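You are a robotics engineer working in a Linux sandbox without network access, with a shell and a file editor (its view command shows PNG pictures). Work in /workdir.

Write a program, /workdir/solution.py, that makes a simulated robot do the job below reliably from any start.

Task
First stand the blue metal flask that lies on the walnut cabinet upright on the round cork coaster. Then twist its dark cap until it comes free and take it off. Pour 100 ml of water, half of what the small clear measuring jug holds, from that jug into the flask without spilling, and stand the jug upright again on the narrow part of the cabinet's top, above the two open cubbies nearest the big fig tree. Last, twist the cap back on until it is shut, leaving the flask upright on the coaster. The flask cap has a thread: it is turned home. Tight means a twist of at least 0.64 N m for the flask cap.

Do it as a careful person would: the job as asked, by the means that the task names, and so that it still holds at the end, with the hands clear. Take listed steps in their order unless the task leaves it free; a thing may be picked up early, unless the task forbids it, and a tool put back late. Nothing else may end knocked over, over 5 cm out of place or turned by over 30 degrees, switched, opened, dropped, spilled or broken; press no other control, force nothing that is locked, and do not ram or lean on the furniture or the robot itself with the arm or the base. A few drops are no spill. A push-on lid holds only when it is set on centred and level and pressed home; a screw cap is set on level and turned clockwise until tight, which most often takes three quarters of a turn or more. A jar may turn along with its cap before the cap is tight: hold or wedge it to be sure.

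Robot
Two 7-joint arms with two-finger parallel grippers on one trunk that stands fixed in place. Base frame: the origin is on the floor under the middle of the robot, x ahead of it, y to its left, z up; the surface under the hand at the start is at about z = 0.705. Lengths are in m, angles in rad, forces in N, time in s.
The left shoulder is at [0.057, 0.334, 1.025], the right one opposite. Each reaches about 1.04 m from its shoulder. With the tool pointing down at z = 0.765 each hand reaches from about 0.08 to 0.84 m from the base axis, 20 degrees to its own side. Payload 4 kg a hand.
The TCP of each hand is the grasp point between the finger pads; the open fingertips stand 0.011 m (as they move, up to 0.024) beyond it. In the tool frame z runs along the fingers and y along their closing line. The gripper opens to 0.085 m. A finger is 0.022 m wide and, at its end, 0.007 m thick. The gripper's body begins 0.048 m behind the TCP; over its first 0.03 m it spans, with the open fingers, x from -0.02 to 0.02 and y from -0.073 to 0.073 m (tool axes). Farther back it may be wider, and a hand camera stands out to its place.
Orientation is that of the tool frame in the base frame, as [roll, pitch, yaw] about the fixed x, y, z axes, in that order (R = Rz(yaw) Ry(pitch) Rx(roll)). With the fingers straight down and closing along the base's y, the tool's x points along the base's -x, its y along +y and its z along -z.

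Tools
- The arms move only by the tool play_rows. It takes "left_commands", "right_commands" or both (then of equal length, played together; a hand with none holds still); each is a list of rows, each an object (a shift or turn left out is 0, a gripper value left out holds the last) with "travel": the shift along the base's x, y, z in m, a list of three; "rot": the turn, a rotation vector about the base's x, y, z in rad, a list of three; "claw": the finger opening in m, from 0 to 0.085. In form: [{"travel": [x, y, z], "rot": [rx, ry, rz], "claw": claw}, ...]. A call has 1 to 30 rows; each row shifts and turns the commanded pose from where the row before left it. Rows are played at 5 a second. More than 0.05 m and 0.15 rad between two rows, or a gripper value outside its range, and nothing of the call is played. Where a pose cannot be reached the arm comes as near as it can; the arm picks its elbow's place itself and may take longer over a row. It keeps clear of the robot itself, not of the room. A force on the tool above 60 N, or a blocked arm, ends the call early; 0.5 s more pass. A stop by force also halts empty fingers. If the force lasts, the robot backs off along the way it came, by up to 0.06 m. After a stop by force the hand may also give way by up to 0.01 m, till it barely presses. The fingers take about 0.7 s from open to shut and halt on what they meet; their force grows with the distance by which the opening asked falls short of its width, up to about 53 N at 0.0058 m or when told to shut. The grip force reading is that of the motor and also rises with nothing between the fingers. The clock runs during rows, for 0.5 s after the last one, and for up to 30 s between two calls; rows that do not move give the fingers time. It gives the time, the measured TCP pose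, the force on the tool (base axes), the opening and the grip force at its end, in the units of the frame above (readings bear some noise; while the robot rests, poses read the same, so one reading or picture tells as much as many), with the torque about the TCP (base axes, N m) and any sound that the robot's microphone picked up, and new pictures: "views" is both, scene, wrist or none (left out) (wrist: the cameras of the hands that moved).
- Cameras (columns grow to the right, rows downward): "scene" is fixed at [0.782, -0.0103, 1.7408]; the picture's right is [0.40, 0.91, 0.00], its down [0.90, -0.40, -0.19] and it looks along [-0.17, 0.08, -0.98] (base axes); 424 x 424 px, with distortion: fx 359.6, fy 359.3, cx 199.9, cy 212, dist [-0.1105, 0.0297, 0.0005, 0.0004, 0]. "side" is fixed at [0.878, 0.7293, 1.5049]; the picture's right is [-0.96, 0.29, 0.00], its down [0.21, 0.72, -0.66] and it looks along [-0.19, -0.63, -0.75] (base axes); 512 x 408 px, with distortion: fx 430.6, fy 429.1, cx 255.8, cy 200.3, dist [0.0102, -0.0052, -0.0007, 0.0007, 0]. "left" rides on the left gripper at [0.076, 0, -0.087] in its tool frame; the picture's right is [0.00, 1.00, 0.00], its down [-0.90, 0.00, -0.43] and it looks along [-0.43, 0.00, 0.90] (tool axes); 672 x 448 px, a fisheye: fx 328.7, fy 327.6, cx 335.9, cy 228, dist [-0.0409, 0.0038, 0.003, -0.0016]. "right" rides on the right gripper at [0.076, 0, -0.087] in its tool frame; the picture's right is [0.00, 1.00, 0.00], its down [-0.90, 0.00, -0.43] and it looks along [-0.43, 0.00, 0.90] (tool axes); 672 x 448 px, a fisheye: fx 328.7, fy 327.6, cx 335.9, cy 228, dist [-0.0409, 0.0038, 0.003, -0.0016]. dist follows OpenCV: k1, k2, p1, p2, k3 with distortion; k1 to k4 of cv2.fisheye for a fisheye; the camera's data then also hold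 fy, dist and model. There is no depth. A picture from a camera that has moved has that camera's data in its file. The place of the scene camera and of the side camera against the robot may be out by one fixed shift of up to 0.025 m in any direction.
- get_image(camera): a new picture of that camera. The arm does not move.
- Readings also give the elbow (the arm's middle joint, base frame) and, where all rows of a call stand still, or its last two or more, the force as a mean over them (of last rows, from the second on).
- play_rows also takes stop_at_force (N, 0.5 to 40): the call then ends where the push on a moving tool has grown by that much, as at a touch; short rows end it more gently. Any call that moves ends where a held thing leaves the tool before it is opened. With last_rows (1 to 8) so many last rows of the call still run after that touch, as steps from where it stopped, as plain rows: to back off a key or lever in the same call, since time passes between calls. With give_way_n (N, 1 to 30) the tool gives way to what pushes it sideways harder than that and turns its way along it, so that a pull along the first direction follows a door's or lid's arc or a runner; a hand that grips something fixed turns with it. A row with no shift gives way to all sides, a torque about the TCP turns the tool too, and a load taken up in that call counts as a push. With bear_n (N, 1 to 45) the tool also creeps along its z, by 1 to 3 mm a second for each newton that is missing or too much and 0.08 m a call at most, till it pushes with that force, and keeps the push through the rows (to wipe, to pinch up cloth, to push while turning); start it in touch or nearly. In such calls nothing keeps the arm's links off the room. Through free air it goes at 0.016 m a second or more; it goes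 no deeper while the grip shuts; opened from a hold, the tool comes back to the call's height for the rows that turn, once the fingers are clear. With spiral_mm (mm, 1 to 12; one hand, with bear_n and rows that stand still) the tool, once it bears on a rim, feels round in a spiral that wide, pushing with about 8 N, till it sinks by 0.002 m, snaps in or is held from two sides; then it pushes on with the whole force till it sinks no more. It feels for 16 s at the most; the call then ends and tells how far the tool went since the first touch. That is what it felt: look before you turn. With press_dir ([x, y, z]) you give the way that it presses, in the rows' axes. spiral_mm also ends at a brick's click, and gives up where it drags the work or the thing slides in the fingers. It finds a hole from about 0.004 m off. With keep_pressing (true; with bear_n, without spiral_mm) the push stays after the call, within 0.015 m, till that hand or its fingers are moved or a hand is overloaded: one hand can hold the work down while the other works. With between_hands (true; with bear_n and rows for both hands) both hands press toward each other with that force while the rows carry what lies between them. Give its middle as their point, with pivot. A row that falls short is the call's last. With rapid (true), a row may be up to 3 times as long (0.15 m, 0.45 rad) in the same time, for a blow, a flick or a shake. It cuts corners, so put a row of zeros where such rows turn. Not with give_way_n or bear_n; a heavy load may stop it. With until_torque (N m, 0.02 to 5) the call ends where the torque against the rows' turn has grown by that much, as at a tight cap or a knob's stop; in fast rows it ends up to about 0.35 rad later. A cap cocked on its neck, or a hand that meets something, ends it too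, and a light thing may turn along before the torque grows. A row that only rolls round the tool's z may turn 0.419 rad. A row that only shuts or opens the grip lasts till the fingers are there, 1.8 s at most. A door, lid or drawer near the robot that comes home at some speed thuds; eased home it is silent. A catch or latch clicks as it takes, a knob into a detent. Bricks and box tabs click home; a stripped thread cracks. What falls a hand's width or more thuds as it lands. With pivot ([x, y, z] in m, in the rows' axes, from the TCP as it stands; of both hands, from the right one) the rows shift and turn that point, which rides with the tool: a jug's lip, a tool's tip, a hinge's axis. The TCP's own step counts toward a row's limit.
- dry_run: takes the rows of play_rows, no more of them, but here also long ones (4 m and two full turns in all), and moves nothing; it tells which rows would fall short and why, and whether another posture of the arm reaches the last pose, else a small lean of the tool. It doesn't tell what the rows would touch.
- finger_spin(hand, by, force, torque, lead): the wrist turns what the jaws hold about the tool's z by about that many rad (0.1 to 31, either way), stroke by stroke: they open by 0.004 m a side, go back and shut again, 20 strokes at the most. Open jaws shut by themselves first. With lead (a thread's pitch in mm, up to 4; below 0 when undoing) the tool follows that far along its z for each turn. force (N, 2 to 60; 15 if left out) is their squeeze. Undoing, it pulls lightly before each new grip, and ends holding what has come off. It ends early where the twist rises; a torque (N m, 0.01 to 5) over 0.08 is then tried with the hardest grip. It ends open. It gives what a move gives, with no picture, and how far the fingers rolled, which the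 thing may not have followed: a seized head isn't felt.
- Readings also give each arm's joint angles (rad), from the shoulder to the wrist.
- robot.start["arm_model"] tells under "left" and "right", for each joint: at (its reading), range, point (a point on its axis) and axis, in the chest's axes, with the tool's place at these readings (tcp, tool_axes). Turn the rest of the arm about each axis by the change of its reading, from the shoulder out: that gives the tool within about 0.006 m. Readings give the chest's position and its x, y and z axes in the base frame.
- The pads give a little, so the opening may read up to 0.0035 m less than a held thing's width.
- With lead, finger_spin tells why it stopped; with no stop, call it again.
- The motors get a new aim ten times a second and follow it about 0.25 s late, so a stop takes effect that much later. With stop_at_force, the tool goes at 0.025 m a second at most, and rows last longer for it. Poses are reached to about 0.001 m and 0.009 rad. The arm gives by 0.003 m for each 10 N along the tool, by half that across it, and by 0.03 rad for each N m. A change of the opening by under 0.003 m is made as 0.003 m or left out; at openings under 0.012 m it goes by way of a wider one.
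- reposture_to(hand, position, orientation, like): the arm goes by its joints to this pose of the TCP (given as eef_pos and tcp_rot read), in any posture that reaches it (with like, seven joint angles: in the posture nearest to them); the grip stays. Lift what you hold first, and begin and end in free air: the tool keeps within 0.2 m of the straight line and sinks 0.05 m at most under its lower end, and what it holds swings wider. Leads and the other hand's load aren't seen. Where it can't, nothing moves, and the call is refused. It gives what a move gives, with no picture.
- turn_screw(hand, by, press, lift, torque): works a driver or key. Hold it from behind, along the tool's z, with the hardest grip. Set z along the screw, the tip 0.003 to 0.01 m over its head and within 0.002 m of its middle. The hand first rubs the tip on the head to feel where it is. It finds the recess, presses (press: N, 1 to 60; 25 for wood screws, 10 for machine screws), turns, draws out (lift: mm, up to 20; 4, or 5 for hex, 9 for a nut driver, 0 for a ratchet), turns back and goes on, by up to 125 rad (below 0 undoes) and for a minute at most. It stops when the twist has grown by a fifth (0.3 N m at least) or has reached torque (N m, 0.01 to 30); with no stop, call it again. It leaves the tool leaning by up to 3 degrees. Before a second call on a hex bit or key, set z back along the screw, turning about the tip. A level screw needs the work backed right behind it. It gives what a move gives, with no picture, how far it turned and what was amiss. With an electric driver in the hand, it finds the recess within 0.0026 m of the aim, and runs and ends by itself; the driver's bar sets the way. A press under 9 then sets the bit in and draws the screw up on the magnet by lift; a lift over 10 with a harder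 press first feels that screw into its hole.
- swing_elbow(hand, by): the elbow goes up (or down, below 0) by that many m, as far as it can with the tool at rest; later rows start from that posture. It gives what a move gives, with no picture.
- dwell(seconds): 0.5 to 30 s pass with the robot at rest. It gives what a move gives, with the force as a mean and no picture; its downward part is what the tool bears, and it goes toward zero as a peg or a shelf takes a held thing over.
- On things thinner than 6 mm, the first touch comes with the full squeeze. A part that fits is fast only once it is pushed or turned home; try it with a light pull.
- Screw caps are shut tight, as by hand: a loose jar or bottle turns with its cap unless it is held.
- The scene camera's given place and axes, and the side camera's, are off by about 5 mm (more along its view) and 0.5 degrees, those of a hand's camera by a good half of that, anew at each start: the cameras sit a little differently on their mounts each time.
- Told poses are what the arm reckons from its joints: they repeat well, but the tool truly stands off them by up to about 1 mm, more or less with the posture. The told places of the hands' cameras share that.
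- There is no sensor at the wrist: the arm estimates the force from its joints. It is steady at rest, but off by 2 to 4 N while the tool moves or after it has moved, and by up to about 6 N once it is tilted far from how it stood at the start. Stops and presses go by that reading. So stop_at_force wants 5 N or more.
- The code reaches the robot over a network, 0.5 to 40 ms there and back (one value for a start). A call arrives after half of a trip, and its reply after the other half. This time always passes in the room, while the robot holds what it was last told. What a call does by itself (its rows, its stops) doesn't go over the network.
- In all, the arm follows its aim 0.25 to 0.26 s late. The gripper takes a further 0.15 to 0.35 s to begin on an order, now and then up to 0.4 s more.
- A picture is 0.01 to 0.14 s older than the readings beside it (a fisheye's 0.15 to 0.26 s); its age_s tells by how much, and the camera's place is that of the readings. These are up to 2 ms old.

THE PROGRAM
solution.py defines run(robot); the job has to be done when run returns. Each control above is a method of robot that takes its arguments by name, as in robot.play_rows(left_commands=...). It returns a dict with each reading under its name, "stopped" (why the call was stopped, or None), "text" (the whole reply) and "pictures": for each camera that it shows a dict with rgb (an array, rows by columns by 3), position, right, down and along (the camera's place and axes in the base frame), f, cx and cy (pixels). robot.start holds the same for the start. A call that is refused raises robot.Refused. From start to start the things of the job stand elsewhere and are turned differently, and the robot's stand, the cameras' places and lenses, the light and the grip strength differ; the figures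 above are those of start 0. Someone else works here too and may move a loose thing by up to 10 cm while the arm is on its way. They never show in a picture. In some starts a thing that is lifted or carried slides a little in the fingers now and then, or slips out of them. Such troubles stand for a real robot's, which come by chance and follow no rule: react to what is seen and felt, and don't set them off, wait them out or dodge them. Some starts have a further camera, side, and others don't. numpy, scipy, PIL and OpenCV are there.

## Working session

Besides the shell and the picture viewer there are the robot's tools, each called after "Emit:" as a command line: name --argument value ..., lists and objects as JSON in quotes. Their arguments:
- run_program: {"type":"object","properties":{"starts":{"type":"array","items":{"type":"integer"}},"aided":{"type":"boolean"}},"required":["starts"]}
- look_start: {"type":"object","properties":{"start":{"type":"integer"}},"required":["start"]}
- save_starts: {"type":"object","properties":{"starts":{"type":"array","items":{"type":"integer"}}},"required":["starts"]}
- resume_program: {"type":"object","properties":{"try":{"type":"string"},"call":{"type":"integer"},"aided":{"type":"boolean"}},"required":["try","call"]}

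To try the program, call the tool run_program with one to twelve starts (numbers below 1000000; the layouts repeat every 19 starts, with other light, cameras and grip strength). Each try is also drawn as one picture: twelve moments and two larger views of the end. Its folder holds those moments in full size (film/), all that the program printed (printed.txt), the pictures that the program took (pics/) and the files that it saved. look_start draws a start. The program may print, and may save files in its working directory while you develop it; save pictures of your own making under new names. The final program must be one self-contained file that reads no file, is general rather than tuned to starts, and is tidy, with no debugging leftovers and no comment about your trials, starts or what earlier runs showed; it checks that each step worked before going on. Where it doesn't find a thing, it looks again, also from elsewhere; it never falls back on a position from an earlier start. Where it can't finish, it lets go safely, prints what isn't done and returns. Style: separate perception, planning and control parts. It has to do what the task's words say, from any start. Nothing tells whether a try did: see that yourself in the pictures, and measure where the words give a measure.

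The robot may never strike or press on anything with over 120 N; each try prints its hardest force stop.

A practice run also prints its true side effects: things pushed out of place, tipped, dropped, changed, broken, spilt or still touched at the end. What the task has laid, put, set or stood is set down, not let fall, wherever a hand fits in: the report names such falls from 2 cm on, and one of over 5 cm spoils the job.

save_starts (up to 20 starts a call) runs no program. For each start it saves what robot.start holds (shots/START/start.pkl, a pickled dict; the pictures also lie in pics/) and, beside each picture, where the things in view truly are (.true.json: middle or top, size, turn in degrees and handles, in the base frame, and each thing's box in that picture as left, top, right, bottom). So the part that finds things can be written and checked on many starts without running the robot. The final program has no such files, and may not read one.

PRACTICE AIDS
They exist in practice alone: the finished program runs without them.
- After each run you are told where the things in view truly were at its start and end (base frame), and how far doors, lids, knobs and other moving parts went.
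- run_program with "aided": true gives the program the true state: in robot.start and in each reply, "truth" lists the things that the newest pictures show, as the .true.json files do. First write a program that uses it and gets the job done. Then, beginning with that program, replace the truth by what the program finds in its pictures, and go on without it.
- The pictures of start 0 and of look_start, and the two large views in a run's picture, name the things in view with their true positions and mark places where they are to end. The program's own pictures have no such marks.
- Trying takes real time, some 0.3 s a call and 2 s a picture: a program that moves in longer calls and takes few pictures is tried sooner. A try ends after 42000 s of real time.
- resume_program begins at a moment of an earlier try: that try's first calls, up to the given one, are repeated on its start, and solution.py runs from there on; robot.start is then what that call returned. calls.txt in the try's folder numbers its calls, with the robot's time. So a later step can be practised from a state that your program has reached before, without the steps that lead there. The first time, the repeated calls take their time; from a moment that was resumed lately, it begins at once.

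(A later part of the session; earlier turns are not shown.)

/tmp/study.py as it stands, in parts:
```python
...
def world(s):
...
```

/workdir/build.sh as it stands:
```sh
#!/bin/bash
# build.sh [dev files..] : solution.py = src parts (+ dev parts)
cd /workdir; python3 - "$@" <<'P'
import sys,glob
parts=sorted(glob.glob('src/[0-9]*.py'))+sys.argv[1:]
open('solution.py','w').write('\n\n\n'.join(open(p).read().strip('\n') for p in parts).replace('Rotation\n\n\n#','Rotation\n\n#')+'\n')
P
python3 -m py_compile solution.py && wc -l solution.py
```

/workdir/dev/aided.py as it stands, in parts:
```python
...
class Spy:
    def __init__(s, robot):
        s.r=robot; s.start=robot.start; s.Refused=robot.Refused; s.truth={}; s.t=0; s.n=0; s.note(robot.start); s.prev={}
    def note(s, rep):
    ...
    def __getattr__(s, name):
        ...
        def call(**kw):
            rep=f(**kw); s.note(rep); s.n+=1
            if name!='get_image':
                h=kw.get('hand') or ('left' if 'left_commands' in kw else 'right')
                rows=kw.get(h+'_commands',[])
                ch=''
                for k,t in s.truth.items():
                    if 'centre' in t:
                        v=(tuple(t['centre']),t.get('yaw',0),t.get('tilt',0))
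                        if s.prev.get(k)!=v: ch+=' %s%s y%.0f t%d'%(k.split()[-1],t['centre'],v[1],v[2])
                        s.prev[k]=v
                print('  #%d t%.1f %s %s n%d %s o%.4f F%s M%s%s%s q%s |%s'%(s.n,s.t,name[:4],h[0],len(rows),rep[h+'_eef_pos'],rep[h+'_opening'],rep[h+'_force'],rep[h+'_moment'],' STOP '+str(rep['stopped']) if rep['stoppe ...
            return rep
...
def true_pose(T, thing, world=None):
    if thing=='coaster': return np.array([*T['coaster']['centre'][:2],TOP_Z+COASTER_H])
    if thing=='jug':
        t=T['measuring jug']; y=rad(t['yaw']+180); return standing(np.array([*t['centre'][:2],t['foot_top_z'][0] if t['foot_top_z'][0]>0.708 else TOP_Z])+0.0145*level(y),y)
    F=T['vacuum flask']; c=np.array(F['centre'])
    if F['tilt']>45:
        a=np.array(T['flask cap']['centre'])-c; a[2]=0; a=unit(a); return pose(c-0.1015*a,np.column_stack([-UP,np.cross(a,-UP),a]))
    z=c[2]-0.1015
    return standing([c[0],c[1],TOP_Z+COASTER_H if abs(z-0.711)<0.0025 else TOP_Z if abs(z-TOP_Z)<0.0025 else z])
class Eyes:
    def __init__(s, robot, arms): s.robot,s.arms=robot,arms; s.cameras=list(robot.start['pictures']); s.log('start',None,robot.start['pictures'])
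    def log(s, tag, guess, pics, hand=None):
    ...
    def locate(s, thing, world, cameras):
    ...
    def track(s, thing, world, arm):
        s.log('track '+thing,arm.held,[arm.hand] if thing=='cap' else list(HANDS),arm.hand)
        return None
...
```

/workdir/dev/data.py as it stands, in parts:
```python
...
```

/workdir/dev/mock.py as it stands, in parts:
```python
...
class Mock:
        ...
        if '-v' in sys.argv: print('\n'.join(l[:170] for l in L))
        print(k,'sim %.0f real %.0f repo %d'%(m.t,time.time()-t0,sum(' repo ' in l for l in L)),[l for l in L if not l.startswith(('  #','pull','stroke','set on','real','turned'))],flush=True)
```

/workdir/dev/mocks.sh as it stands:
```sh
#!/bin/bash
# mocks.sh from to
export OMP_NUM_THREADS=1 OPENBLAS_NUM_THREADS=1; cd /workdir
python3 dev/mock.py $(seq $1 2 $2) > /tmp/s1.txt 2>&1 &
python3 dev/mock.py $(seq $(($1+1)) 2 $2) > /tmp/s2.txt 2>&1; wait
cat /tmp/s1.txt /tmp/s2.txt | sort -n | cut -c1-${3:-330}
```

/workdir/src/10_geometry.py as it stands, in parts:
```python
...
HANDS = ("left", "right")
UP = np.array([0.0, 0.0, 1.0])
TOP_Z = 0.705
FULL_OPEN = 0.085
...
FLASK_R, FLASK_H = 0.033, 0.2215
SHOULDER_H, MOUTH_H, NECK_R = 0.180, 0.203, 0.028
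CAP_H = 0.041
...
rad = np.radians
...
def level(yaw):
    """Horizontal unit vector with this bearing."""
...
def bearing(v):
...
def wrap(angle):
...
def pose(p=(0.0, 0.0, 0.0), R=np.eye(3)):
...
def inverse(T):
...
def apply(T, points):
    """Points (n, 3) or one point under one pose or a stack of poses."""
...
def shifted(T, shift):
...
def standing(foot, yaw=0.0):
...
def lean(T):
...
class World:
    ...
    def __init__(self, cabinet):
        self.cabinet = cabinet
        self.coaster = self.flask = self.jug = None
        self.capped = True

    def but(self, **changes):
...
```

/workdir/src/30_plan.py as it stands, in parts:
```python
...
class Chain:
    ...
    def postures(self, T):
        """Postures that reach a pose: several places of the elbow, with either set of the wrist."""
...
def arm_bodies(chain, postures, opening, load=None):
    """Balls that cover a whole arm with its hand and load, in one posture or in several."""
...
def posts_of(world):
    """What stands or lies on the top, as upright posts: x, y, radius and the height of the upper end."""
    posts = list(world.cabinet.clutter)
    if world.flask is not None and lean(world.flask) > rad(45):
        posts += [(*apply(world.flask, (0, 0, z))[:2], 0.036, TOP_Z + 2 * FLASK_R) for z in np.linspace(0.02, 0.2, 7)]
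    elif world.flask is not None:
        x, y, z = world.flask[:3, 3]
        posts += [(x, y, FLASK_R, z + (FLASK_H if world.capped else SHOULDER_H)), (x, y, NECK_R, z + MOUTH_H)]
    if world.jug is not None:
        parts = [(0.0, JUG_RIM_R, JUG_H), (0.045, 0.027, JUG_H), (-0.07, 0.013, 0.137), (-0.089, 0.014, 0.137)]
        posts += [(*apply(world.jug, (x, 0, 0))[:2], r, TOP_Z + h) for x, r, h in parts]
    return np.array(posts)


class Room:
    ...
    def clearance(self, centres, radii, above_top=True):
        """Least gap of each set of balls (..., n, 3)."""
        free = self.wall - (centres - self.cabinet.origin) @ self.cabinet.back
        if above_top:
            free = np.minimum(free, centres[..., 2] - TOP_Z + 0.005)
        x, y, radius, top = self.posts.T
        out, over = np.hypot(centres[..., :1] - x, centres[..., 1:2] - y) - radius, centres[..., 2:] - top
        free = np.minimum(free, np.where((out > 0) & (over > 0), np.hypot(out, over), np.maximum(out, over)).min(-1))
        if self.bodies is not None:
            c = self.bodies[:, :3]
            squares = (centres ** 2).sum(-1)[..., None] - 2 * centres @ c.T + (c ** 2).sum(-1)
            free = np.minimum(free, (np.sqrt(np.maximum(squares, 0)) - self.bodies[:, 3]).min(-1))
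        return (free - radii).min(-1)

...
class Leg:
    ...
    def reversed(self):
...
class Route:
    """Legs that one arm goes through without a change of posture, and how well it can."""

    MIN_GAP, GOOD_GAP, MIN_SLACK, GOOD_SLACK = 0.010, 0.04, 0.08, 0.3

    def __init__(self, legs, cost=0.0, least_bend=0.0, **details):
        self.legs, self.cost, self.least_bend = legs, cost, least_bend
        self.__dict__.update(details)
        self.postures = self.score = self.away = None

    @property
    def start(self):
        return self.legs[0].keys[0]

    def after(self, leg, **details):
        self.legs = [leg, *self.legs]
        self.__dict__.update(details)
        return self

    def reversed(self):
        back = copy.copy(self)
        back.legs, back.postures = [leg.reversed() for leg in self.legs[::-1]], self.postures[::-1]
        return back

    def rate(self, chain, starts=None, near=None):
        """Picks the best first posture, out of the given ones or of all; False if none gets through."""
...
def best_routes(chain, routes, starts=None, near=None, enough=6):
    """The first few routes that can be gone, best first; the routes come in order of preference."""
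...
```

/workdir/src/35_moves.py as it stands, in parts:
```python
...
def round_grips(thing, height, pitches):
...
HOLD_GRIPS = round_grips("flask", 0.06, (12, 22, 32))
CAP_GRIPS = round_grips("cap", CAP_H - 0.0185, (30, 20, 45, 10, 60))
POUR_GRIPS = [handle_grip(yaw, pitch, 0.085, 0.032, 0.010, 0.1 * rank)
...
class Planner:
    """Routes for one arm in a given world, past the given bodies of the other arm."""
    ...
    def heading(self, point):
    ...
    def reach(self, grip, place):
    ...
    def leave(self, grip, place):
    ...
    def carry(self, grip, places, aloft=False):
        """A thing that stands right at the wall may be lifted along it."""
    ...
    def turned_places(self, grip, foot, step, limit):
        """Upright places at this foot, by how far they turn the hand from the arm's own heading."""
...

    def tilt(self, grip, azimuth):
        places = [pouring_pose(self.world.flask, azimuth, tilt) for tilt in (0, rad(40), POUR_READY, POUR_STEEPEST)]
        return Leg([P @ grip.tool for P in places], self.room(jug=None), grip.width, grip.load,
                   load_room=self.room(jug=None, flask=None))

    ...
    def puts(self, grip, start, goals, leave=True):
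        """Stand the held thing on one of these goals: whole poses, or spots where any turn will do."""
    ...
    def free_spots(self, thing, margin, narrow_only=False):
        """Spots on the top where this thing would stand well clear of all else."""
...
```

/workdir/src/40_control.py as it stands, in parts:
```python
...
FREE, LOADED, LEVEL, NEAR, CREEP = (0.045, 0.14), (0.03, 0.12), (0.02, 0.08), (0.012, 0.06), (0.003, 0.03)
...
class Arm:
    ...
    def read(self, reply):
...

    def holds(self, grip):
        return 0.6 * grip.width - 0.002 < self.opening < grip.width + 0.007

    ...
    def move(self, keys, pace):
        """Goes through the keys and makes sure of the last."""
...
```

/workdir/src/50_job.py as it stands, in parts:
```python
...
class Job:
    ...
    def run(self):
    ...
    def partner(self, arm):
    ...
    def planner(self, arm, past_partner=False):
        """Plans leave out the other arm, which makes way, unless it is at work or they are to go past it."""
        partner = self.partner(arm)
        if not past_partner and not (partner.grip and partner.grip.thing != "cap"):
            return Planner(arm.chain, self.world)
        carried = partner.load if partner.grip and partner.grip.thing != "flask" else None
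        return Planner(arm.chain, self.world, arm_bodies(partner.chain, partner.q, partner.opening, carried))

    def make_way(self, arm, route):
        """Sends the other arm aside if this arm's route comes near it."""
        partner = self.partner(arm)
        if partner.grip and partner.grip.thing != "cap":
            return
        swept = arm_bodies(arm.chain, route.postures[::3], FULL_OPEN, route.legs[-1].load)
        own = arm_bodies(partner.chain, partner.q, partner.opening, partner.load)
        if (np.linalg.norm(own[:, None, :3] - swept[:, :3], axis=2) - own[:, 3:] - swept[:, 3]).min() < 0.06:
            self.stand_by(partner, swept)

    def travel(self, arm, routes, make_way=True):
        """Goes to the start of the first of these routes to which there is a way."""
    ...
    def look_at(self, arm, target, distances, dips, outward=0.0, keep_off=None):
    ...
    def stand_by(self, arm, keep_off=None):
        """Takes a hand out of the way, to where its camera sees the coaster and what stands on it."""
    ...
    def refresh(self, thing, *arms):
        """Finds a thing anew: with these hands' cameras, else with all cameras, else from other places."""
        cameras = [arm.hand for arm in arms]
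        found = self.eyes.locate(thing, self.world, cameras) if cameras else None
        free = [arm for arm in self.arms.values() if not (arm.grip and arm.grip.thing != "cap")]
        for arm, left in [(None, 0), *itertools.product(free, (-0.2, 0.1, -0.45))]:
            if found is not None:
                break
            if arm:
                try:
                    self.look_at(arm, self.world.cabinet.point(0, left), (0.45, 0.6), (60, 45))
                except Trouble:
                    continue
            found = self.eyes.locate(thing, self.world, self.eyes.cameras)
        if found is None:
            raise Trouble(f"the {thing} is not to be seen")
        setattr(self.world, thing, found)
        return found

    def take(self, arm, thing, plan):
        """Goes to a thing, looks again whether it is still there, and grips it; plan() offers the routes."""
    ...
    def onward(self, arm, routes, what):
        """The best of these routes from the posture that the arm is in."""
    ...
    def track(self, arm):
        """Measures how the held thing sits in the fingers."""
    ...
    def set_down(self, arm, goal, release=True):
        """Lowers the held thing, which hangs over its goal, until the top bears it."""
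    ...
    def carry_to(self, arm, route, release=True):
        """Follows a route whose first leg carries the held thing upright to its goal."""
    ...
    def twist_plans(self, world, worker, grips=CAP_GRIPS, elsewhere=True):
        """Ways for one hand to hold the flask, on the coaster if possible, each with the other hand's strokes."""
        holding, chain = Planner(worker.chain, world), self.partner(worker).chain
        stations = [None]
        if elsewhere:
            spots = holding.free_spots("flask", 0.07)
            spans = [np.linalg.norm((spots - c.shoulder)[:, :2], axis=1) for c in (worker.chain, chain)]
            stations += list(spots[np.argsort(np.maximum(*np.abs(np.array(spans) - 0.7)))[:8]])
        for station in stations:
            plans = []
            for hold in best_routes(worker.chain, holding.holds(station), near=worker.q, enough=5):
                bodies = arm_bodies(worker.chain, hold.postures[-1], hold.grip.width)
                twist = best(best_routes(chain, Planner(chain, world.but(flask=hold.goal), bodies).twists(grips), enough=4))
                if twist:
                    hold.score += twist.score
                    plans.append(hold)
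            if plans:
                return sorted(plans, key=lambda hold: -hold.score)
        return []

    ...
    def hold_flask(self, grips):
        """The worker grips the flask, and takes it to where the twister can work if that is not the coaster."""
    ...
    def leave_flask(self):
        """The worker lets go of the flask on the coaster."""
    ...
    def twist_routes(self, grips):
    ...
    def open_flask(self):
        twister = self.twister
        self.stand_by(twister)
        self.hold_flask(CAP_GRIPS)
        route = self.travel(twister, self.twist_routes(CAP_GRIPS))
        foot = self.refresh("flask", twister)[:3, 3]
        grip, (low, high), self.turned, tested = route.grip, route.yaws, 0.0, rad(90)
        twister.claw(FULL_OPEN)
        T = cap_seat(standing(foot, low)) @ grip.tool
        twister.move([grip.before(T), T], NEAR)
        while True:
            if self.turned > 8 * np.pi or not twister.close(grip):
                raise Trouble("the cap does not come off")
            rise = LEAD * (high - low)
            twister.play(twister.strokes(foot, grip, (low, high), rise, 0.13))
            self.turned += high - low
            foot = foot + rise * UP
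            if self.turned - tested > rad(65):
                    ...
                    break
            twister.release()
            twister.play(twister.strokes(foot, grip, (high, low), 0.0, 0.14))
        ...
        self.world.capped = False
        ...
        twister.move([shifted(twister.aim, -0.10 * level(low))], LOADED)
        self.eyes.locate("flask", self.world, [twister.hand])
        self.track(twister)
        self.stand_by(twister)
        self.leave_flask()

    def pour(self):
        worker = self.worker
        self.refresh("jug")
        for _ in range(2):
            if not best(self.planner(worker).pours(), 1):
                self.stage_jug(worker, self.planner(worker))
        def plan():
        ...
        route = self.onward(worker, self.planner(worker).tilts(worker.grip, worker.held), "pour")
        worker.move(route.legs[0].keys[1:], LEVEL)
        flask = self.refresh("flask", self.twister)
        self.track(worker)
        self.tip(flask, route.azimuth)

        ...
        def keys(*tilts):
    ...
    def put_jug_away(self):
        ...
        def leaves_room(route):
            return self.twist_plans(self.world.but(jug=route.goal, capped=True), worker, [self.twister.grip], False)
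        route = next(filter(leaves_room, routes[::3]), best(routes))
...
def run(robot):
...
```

View /workdir/v/a.png

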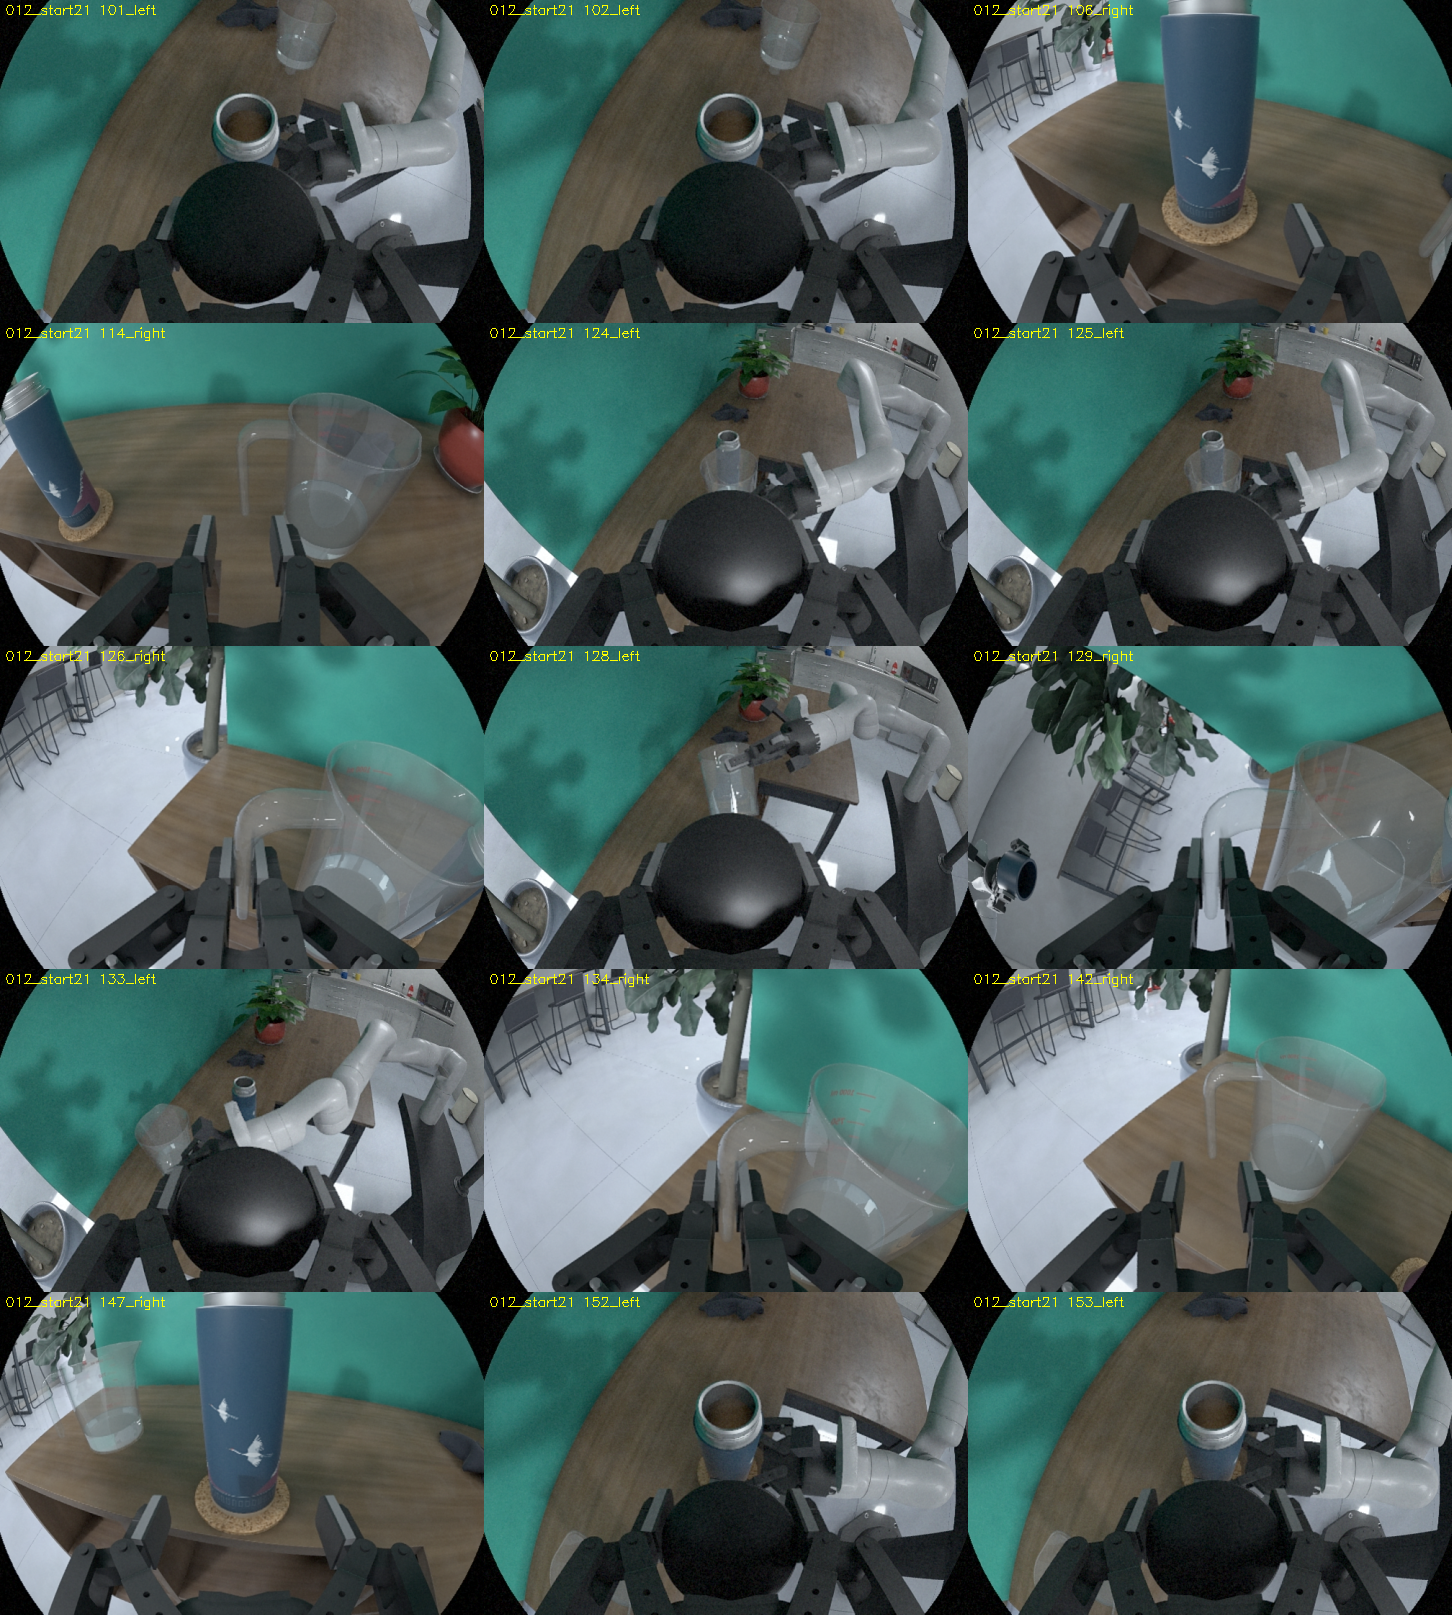

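```bash
cd /workdir && python3 - <<'P'
import re
def sub(f,a,b,n=1):
    s=open(f).read(); assert a in s,(f,a); open(f,'w').write(s.replace(a,b) if n==0 else s.replace(a,b,n))
sub('src/10_geometry.py',"self.coaster = self.flask = self.jug = None","self.coaster = self.flask = self.cap = self.jug = None")
sub('src/30_plan.py',"""    if world.jug is not None:
        parts""","""    if world.cap is not None:
        posts += [(*world.cap[:2, 3], FLASK_R, TOP_Z + CAP_H)]
    if world.jug is not None:
        parts""")
sub('src/35_moves.py','CAP_GRIPS = round_grips("cap", CAP_H - 0.0185, (30, 20, 45, 10, 60))','CAP_GRIPS = round_grips("cap", CAP_H - 0.016, (35, 45, 30, 60))')
sub('src/35_moves.py',"""    def tilt(self, grip, azimuth):""","""    def cap_takes(self, grips):
        \"\"\"Take the cap from where it stands on the top.\"\"\"
        for grip in grips:
            for turned, place in self.turned_places(grip, self.world.cap[:3, 3], 20, 60):
                yield Route([self.reach(grip, place), self.carry(grip, [place, shifted(place, 0.1 * UP)])],
                            grip.cost + 0.2 * turned, grip=grip)

    def tilt(self, grip, azimuth):""")
J='src/50_job.py'
sub(J,'if not past_partner and not (partner.grip and partner.grip.thing != "cap"):','if not past_partner and not partner.grip:')
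sub(J,'if partner.grip and partner.grip.thing != "cap":\n            return','if partner.grip:\n            return')
sub(J,'free = [arm for arm in self.arms.values() if not (arm.grip and arm.grip.thing != "cap")]','free = [arm for arm in self.arms.values() if not arm.grip]')
sub(J,"""        self.eyes.locate("flask", self.world, [twister.hand])
        self.track(twister)
        self.stand_by(twister)
        self.leave_flask()
""","""        self.track(twister)
        planner = self.planner(twister)
        handy = twister.chain.shoulder + 0.66 * level(planner.heading(self.world.coaster) - twister.chain.inward * rad(25))
        spots = sorted(planner.free_spots("cap", 0.06), key=lambda spot: np.linalg.norm((spot - handy)[:2]))
        spots = [spot for spot in spots if np.linalg.norm(spot - self.world.coaster) > 0.22]
        self.carry_to(twister, self.onward(twister, planner.puts(twister.grip, twister.held, spots), "put the cap down"))
        self.refresh("cap", twister)
        self.stand_by(twister)
        self.leave_flask()
""")
sub(J,"""        worker.move(route.legs[0].keys[1:], LEVEL)
        flask = self.refresh("flask", self.twister)
""","""        swept = arm_bodies(worker.chain, route.postures[::3], FULL_OPEN, worker.load)
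        mouth = apply(self.world.flask, MOUTH_H * UP)
        self.look_at(self.twister, mouth - 0.03 * level(route.azimuth), (0.28, 0.34, 0.42, 0.52), (50, 40, 60, 30), rad(35), swept)
        flask = self.refresh("flask", self.twister)
        worker.move(route.legs[0].keys[1:], LEVEL)
""")
sub(J,"worker, [self.twister.grip], False)","worker, elsewhere=False)")
sub(J,"""        self.track(twister)
        self.hold_flask([twister.grip])
        route = self.travel(twister, [route.reversed()""","""        self.stand_by(twister)
        self.hold_flask(CAP_GRIPS)
        self.refresh("cap")
        grips = [route.grip for route in self.twist_routes(CAP_GRIPS)[:1]]
        self.take(twister, "cap", lambda: best_routes(twister.chain, self.planner(twister).cap_takes(grips), near=twister.q))
        twister.move([shifted(twister.aim, 0.1 * UP)], LEVEL)
        self.track(twister)
        route = self.travel(twister, [route.reversed()""")
sub('src/30_plan.py',"centres[..., 2] - TOP_Z + 0.005)","centres[..., 2] - TOP_Z + 0.008)")
# dev
sub('dev/aided.py',"""    F=T['vacuum flask']; c=""","""    if thing=='cap': return standing([*T['flask cap']['centre'][:2],TOP_Z])
    F=T['vacuum flask']; c=""")
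sub('dev/aided.py',"""                print('  #%d""","""                Tt=pose(rep[h+'_eef_pos'],Rotation.from_euler('xyz',rep[h+'_tcp_rot']).as_matrix()); a=s.arms.get(h)
                if a and a.grip:
                    t=s.truth[dict(jug='measuring jug',cap='flask cap',flask='vacuum flask')[a.grip.thing]]
                    E=Tt@inverse(a.grip.tool); c=apply(E,dict(jug=(-0.0145,0,0.0725),cap=(0,0,0.0205),flask=(0,0,0.1015))[a.grip.thing])
                    ch=' HELD %s d%s dt%d'%(a.grip.thing,np.round(1000*(np.array(t['centre'])-c)@Tt[:3,:3]).astype(int).tolist(),t['tilt']-np.degrees(lean(E)))+(' dy%d'%np.degrees(wrap(rad(t['yaw'])-bearing(-E[:3,0]))) if a.grip.thing=='jug' else '')+' |'+ch
                print('  #%d""")
sub('dev/aided.py',"s.note(robot.start); s.prev={}","s.note(robot.start); s.prev={}; s.arms={}")
sub('dev/aided.py',"s.robot,s.arms=robot,arms; s.cameras","s.robot,s.arms=robot,arms; robot.arms=arms; s.cameras")
sub('dev/aided.py',"[arm.hand] if thing=='cap' else list(HANDS)","list(HANDS)")
sub('dev/mock.py',"'turned'))]","'turned','  look'))]")
P
dev/mocks.sh 0 18
```

```text
0 sim 340 real 23 repo 15 []
1 sim 389 real 15 repo 16 []
2 sim 313 real 22 repo 8 []
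3 sim 388 real 19 repo 15 []
4 sim 395 real 20 repo 15 []
5 sim 326 real 15 repo 11 []
6 sim 443 real 13 repo 6 []
7 sim 333 real 27 repo 12 []
8 sim 334 real 26 repo 11 []
9 sim 393 real 12 repo 9 []
10 sim 455 real 15 repo 11 []
11 sim 328 real 16 repo 9 []
12 sim 143 real 31 repo 4 ['open_flask: there is no way to put the cap down', 'open_flask: the left hand finds no way', 'open_flask: the left hand finds no way', 'Stopped: the left hand finds no way. Not done: take off its cap; pour 100 ml into it; stand the jug on the narrow top; shut the flask.']
13 sim 324 real 22 repo 8 []
14 sim 317 real 25 repo 11 []
15 sim 346 real 27 repo 15 []
16 sim 296 real 25 repo 11 []
17 sim 332 real 20 repo 11 []
18 sim 294 real 20 repo 9 []
```

```bash
cd /workdir && cat > dev/ed.py <<'P'
def sub(f,a,b,n=1):
    s=open('/workdir/'+f).read(); assert a in s,(f,a); open('/workdir/'+f,'w').write(s.replace(a,b) if n==0 else s.replace(a,b,n))
J,M,C,PL,G,PE='src/50_job.py','src/35_moves.py','src/40_control.py','src/30_plan.py','src/10_geometry.py','src/20_percept.py'
P
python3 - <<'P'
import sys; sys.path.insert(0,'dev')
from ed import *
sub(M,"""    def tilt(self, grip, azimuth):""","""    def cap_puts(self, grip):
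        \"\"\"Stand the held cap on the top, handy for this arm and out of the way.\"\"\"
        handy = self.chain.shoulder + 0.66 * level(self.heading(self.world.coaster) - self.chain.inward * rad(25))
        spots = [spot for spot in self.free_spots("cap", 0.06) if np.linalg.norm(spot - self.world.coaster) > 0.2]
        for spot in sorted(spots, key=lambda spot: np.linalg.norm((spot - handy)[:2])):
            for turned, goal in self.turned_places(grip, spot, 30, 30):
                yield Route([self.carry(grip, [shifted(goal, 0.1 * UP), goal]), self.leave(grip, goal)],
                            0.2 * turned, grip=grip, goal=goal)

    def tilt(self, grip, azimuth):""")
s=open(J).read(); a=s.index("        planner = self.planner(twister)\n        handy"); b=s.index('        self.refresh("cap", twister)')
open(J,'w').write(s[:a]+"""        route = self.travel(twister, best_routes(twister.chain, self.planner(twister).cap_puts(grip), near=twister.q))
        self.set_down(twister, route.goal)
"""+s[b:])
P
python3 dev/mock.py 12 0 ; python3 dev/mock.py -v 12 | grep -B8 -A3 "no way" | head -60
```

```text
12 sim 143 real 29 repo 4 ['open_flask: the right hand finds no way', 'open_flask: the left hand finds no way', 'open_flask: the left hand finds no way', 'Stopped: the left hand finds no way. Not done: take off its cap; pour 100 ml into it; stand the jug on the narrow top; shut the flask.']
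0 sim 335 real 23 repo 14 []
  #59 t128.7 play r n1 [0.666, 0.0562, 0.9145] o0.0650 F[0, 0, 0] M[0, 0, 0] q[0.7, 0.88, -0.27, 1.26, 1.18, 0.96, -1.76] |
  #60 t131.8 play r n13 [0.666, 0.0562, 0.9155] o0.0650 F[0, 0, 0] M[0, 0, 0] q[-0.21, 1.31, -1.44, 1.24, 0.95, 0.81, 0.48] | HELD cap d[-2, 0, 2] dt0 | cap[0.6661, 0.056
  #61 t133.1 play r n4 [0.666, 0.0562, 0.9225] o0.0650 F[0, 0, 0] M[0, 0, 0] q[-0.21, 1.3, -1.45, 1.24, 0.94, 0.82, 0.48] | HELD cap d[-2, 0, 2] dt0 | cap[0.6659, 0.0563,
pull 0.0 0.0 0.0
turned 450.0
  #62 t134.8 play r n6 [0.666, 0.0562, 0.9675] o0.0650 F[0, 0, 0] M[0, 0, 0] q[-0.2, 1.25, -1.49, 1.19, 0.9, 0.9, 0.48] | HELD cap d[-2, 0, 2] dt0 | cap[0.6659, 0.0563, 0
  #63 t137.7 play r n12 [0.666, 0.0562, 0.9655] o0.0650 F[0, 0, 0] M[0, 0, 0] q[0.64, 0.83, -0.39, 1.21, 1.19, 1.07, -1.67] | HELD cap d[-2, 0, 2] dt0 | cap[0.6661, 0.056
  #64 t139.2 play r n5 [0.5684, 0.0778, 0.9655] o0.0650 F[0, 0, 0] M[0, 0, 0] q[0.77, 0.75, -0.4, 1.39, 1.19, 1.13, -1.87] | HELD cap d[-2, 0, 2] dt0 | cap[0.5684, 0.0779
open_flask: the right hand finds no way
  #67 t143.1 play r n17 [0.6327, 0.2829, 1.1246] o0.0650 F[0, 0, 0] M[0, 0, 0] q[0.19, 1.27, -1.65, 0.83, 0.84, 0.77, 0.59] | HELD cap d[-2, 0, 2] dt-22 | cap[0.6329, 0.2
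open_flask: the left hand finds no way
open_flask: the left hand finds no way
Stopped: the left hand finds no way. Not done: take off its cap; pour 100 ml into it; stand the jug on the narrow top; shut the flask.
real 29 s
12 sim 143 real 29 repo 4 ['open_flask: the right hand finds no way', 'open_flask: the left hand finds no way', 'open_flask: the left hand finds no way', 'Stopped: the left hand finds no way. Not done: take off its cap; pour 100 ml into it; stand the jug on the narrow top; shut the flask.']
```

```bash
cd /workdir && cat > /tmp/t.py <<'P'
import sys; sys.path.insert(0,'/workdir/dev'); sys.argv=sys.argv[:1]
exec(open('/workdir/dev/mock.py').read().split("if __name__")[0])
m=Mock(12); job=Job(Spy(m))
orig=Planner.cap_puts
def cp(self,grip):
    cab=self.world.cabinet; uv=lambda p:np.round([(p-cab.origin)@cab.back,(p-cab.origin)@cab.left],2)
    print('shoulder',uv(self.chain.shoulder),'flask',uv(self.world.flask[:3,3]),'jug',uv(self.world.jug[:3,3]),'coaster',uv(self.world.coaster),file=sys.stderr)
    for r in orig(self,grip):
        if r.rate(self.chain): print(uv(r.goal[:3,3]),r.score,file=sys.stderr)
    print([uv(s).tolist() for s in self.free_spots('cap',0.06) if np.linalg.norm((s-self.chain.shoulder)[:2])<0.95],file=sys.stderr)
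    raise SystemExit
Planner.cap_puts=cp
with contextlib.redirect_stdout(io.StringIO()): job.run()
P
python3 /tmp/t.py
```

```text
shoulder [-1.1  -0.39] flask [-0.4  -0.55] jug [-0.12 -0.19] coaster [ 0.06 -0.11]
[[-0.25, -0.55], [-0.2, -0.55], [-0.25, -0.5], [-0.2, -0.5], [-0.25, -0.45], [-0.2, -0.45], [-0.3, -0.4], [-0.25, -0.4], [-0.2, -0.4]]
```

```bash
cd /workdir && python3 - <<'P'
import sys; sys.path.insert(0,'dev')
from ed import *
sub(J,"""        self.track(twister)
        route = self.travel(twister, best_routes(twister.chain, self.planner(twister).cap_puts(grip), near=twister.q))
        self.set_down(twister, route.goal)
        self.refresh("cap", twister)
        self.stand_by(twister)
        self.leave_flask()
""","""        self.track(twister)
        self.leave_flask()
        route = self.travel(twister, best_routes(twister.chain, self.planner(twister).cap_puts(grip), near=twister.q))
        self.set_down(twister, route.goal)
        self.refresh("cap", twister)
        self.stand_by(twister)
""")
sub(J,"""        self.stand_by(twister)
        self.hold_flask(CAP_GRIPS)
        self.refresh("cap")
        grips = [route.grip for route in self.twist_routes(CAP_GRIPS)[:1]]
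""","""        self.refresh("cap")
        grips = [hold.twist.grip for hold in self.twist_plans(self.world.but(cap=None), self.worker)[:1]]
""")
sub(J,"""        twister.move([shifted(twister.aim, 0.1 * UP)], LEVEL)
        self.track(twister)
""","""        twister.move([shifted(twister.aim, 0.1 * UP)], LEVEL)
        self.track(twister)
        self.hold_flask(grips)
""")
sub(J,"hold.score += twist.score","hold.score, hold.twist = hold.score + twist.score, twist")
sub(J,"worker, elsewhere=False)","worker, elsewhere=False)")
sub(J,"self.world.but(jug=route.goal, capped=True)","self.world.but(jug=route.goal, capped=True, cap=None)")
sub(J,'if not past_partner and not partner.grip:','if not past_partner and not partner.busy:')
sub(J,'if partner.grip:\n            return','if partner.busy:\n            return')
sub(C,"""    def holds(self, grip):""","""    @property
    def busy(self):
        \"\"\"Whether the hand holds something that it cannot simply take aside.\"\"\"
        return self.grip is not None and self.grip.thing != "cap"

    def holds(self, grip):""")
P
dev/mocks.sh 0 18
```

```text
0 sim 333 real 23 repo 14 []
1 sim 388 real 16 repo 16 []
2 sim 308 real 21 repo 8 []
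3 sim 380 real 20 repo 14 []
4 sim 392 real 20 repo 15 []
5 sim 334 real 14 repo 10 []
6 sim 439 real 12 repo 6 []
7 sim 322 real 25 repo 10 []
8 sim 335 real 23 repo 10 []
9 sim 393 real 11 repo 10 []
10 sim 458 real 13 repo 11 []
11 sim 327 real 14 repo 10 []
12 sim 375 real 35 repo 9 []
13 sim 319 real 19 repo 8 []
14 sim 317 real 24 repo 12 []
15 sim 331 real 25 repo 12 []
16 sim 291 real 24 repo 10 []
17 sim 336 real 18 repo 13 []
18 sim 290 real 20 repo 9 []
```

```bash
cd /workdir && ./build.sh dev/aided.py
```

```text
1351 solution.py
```

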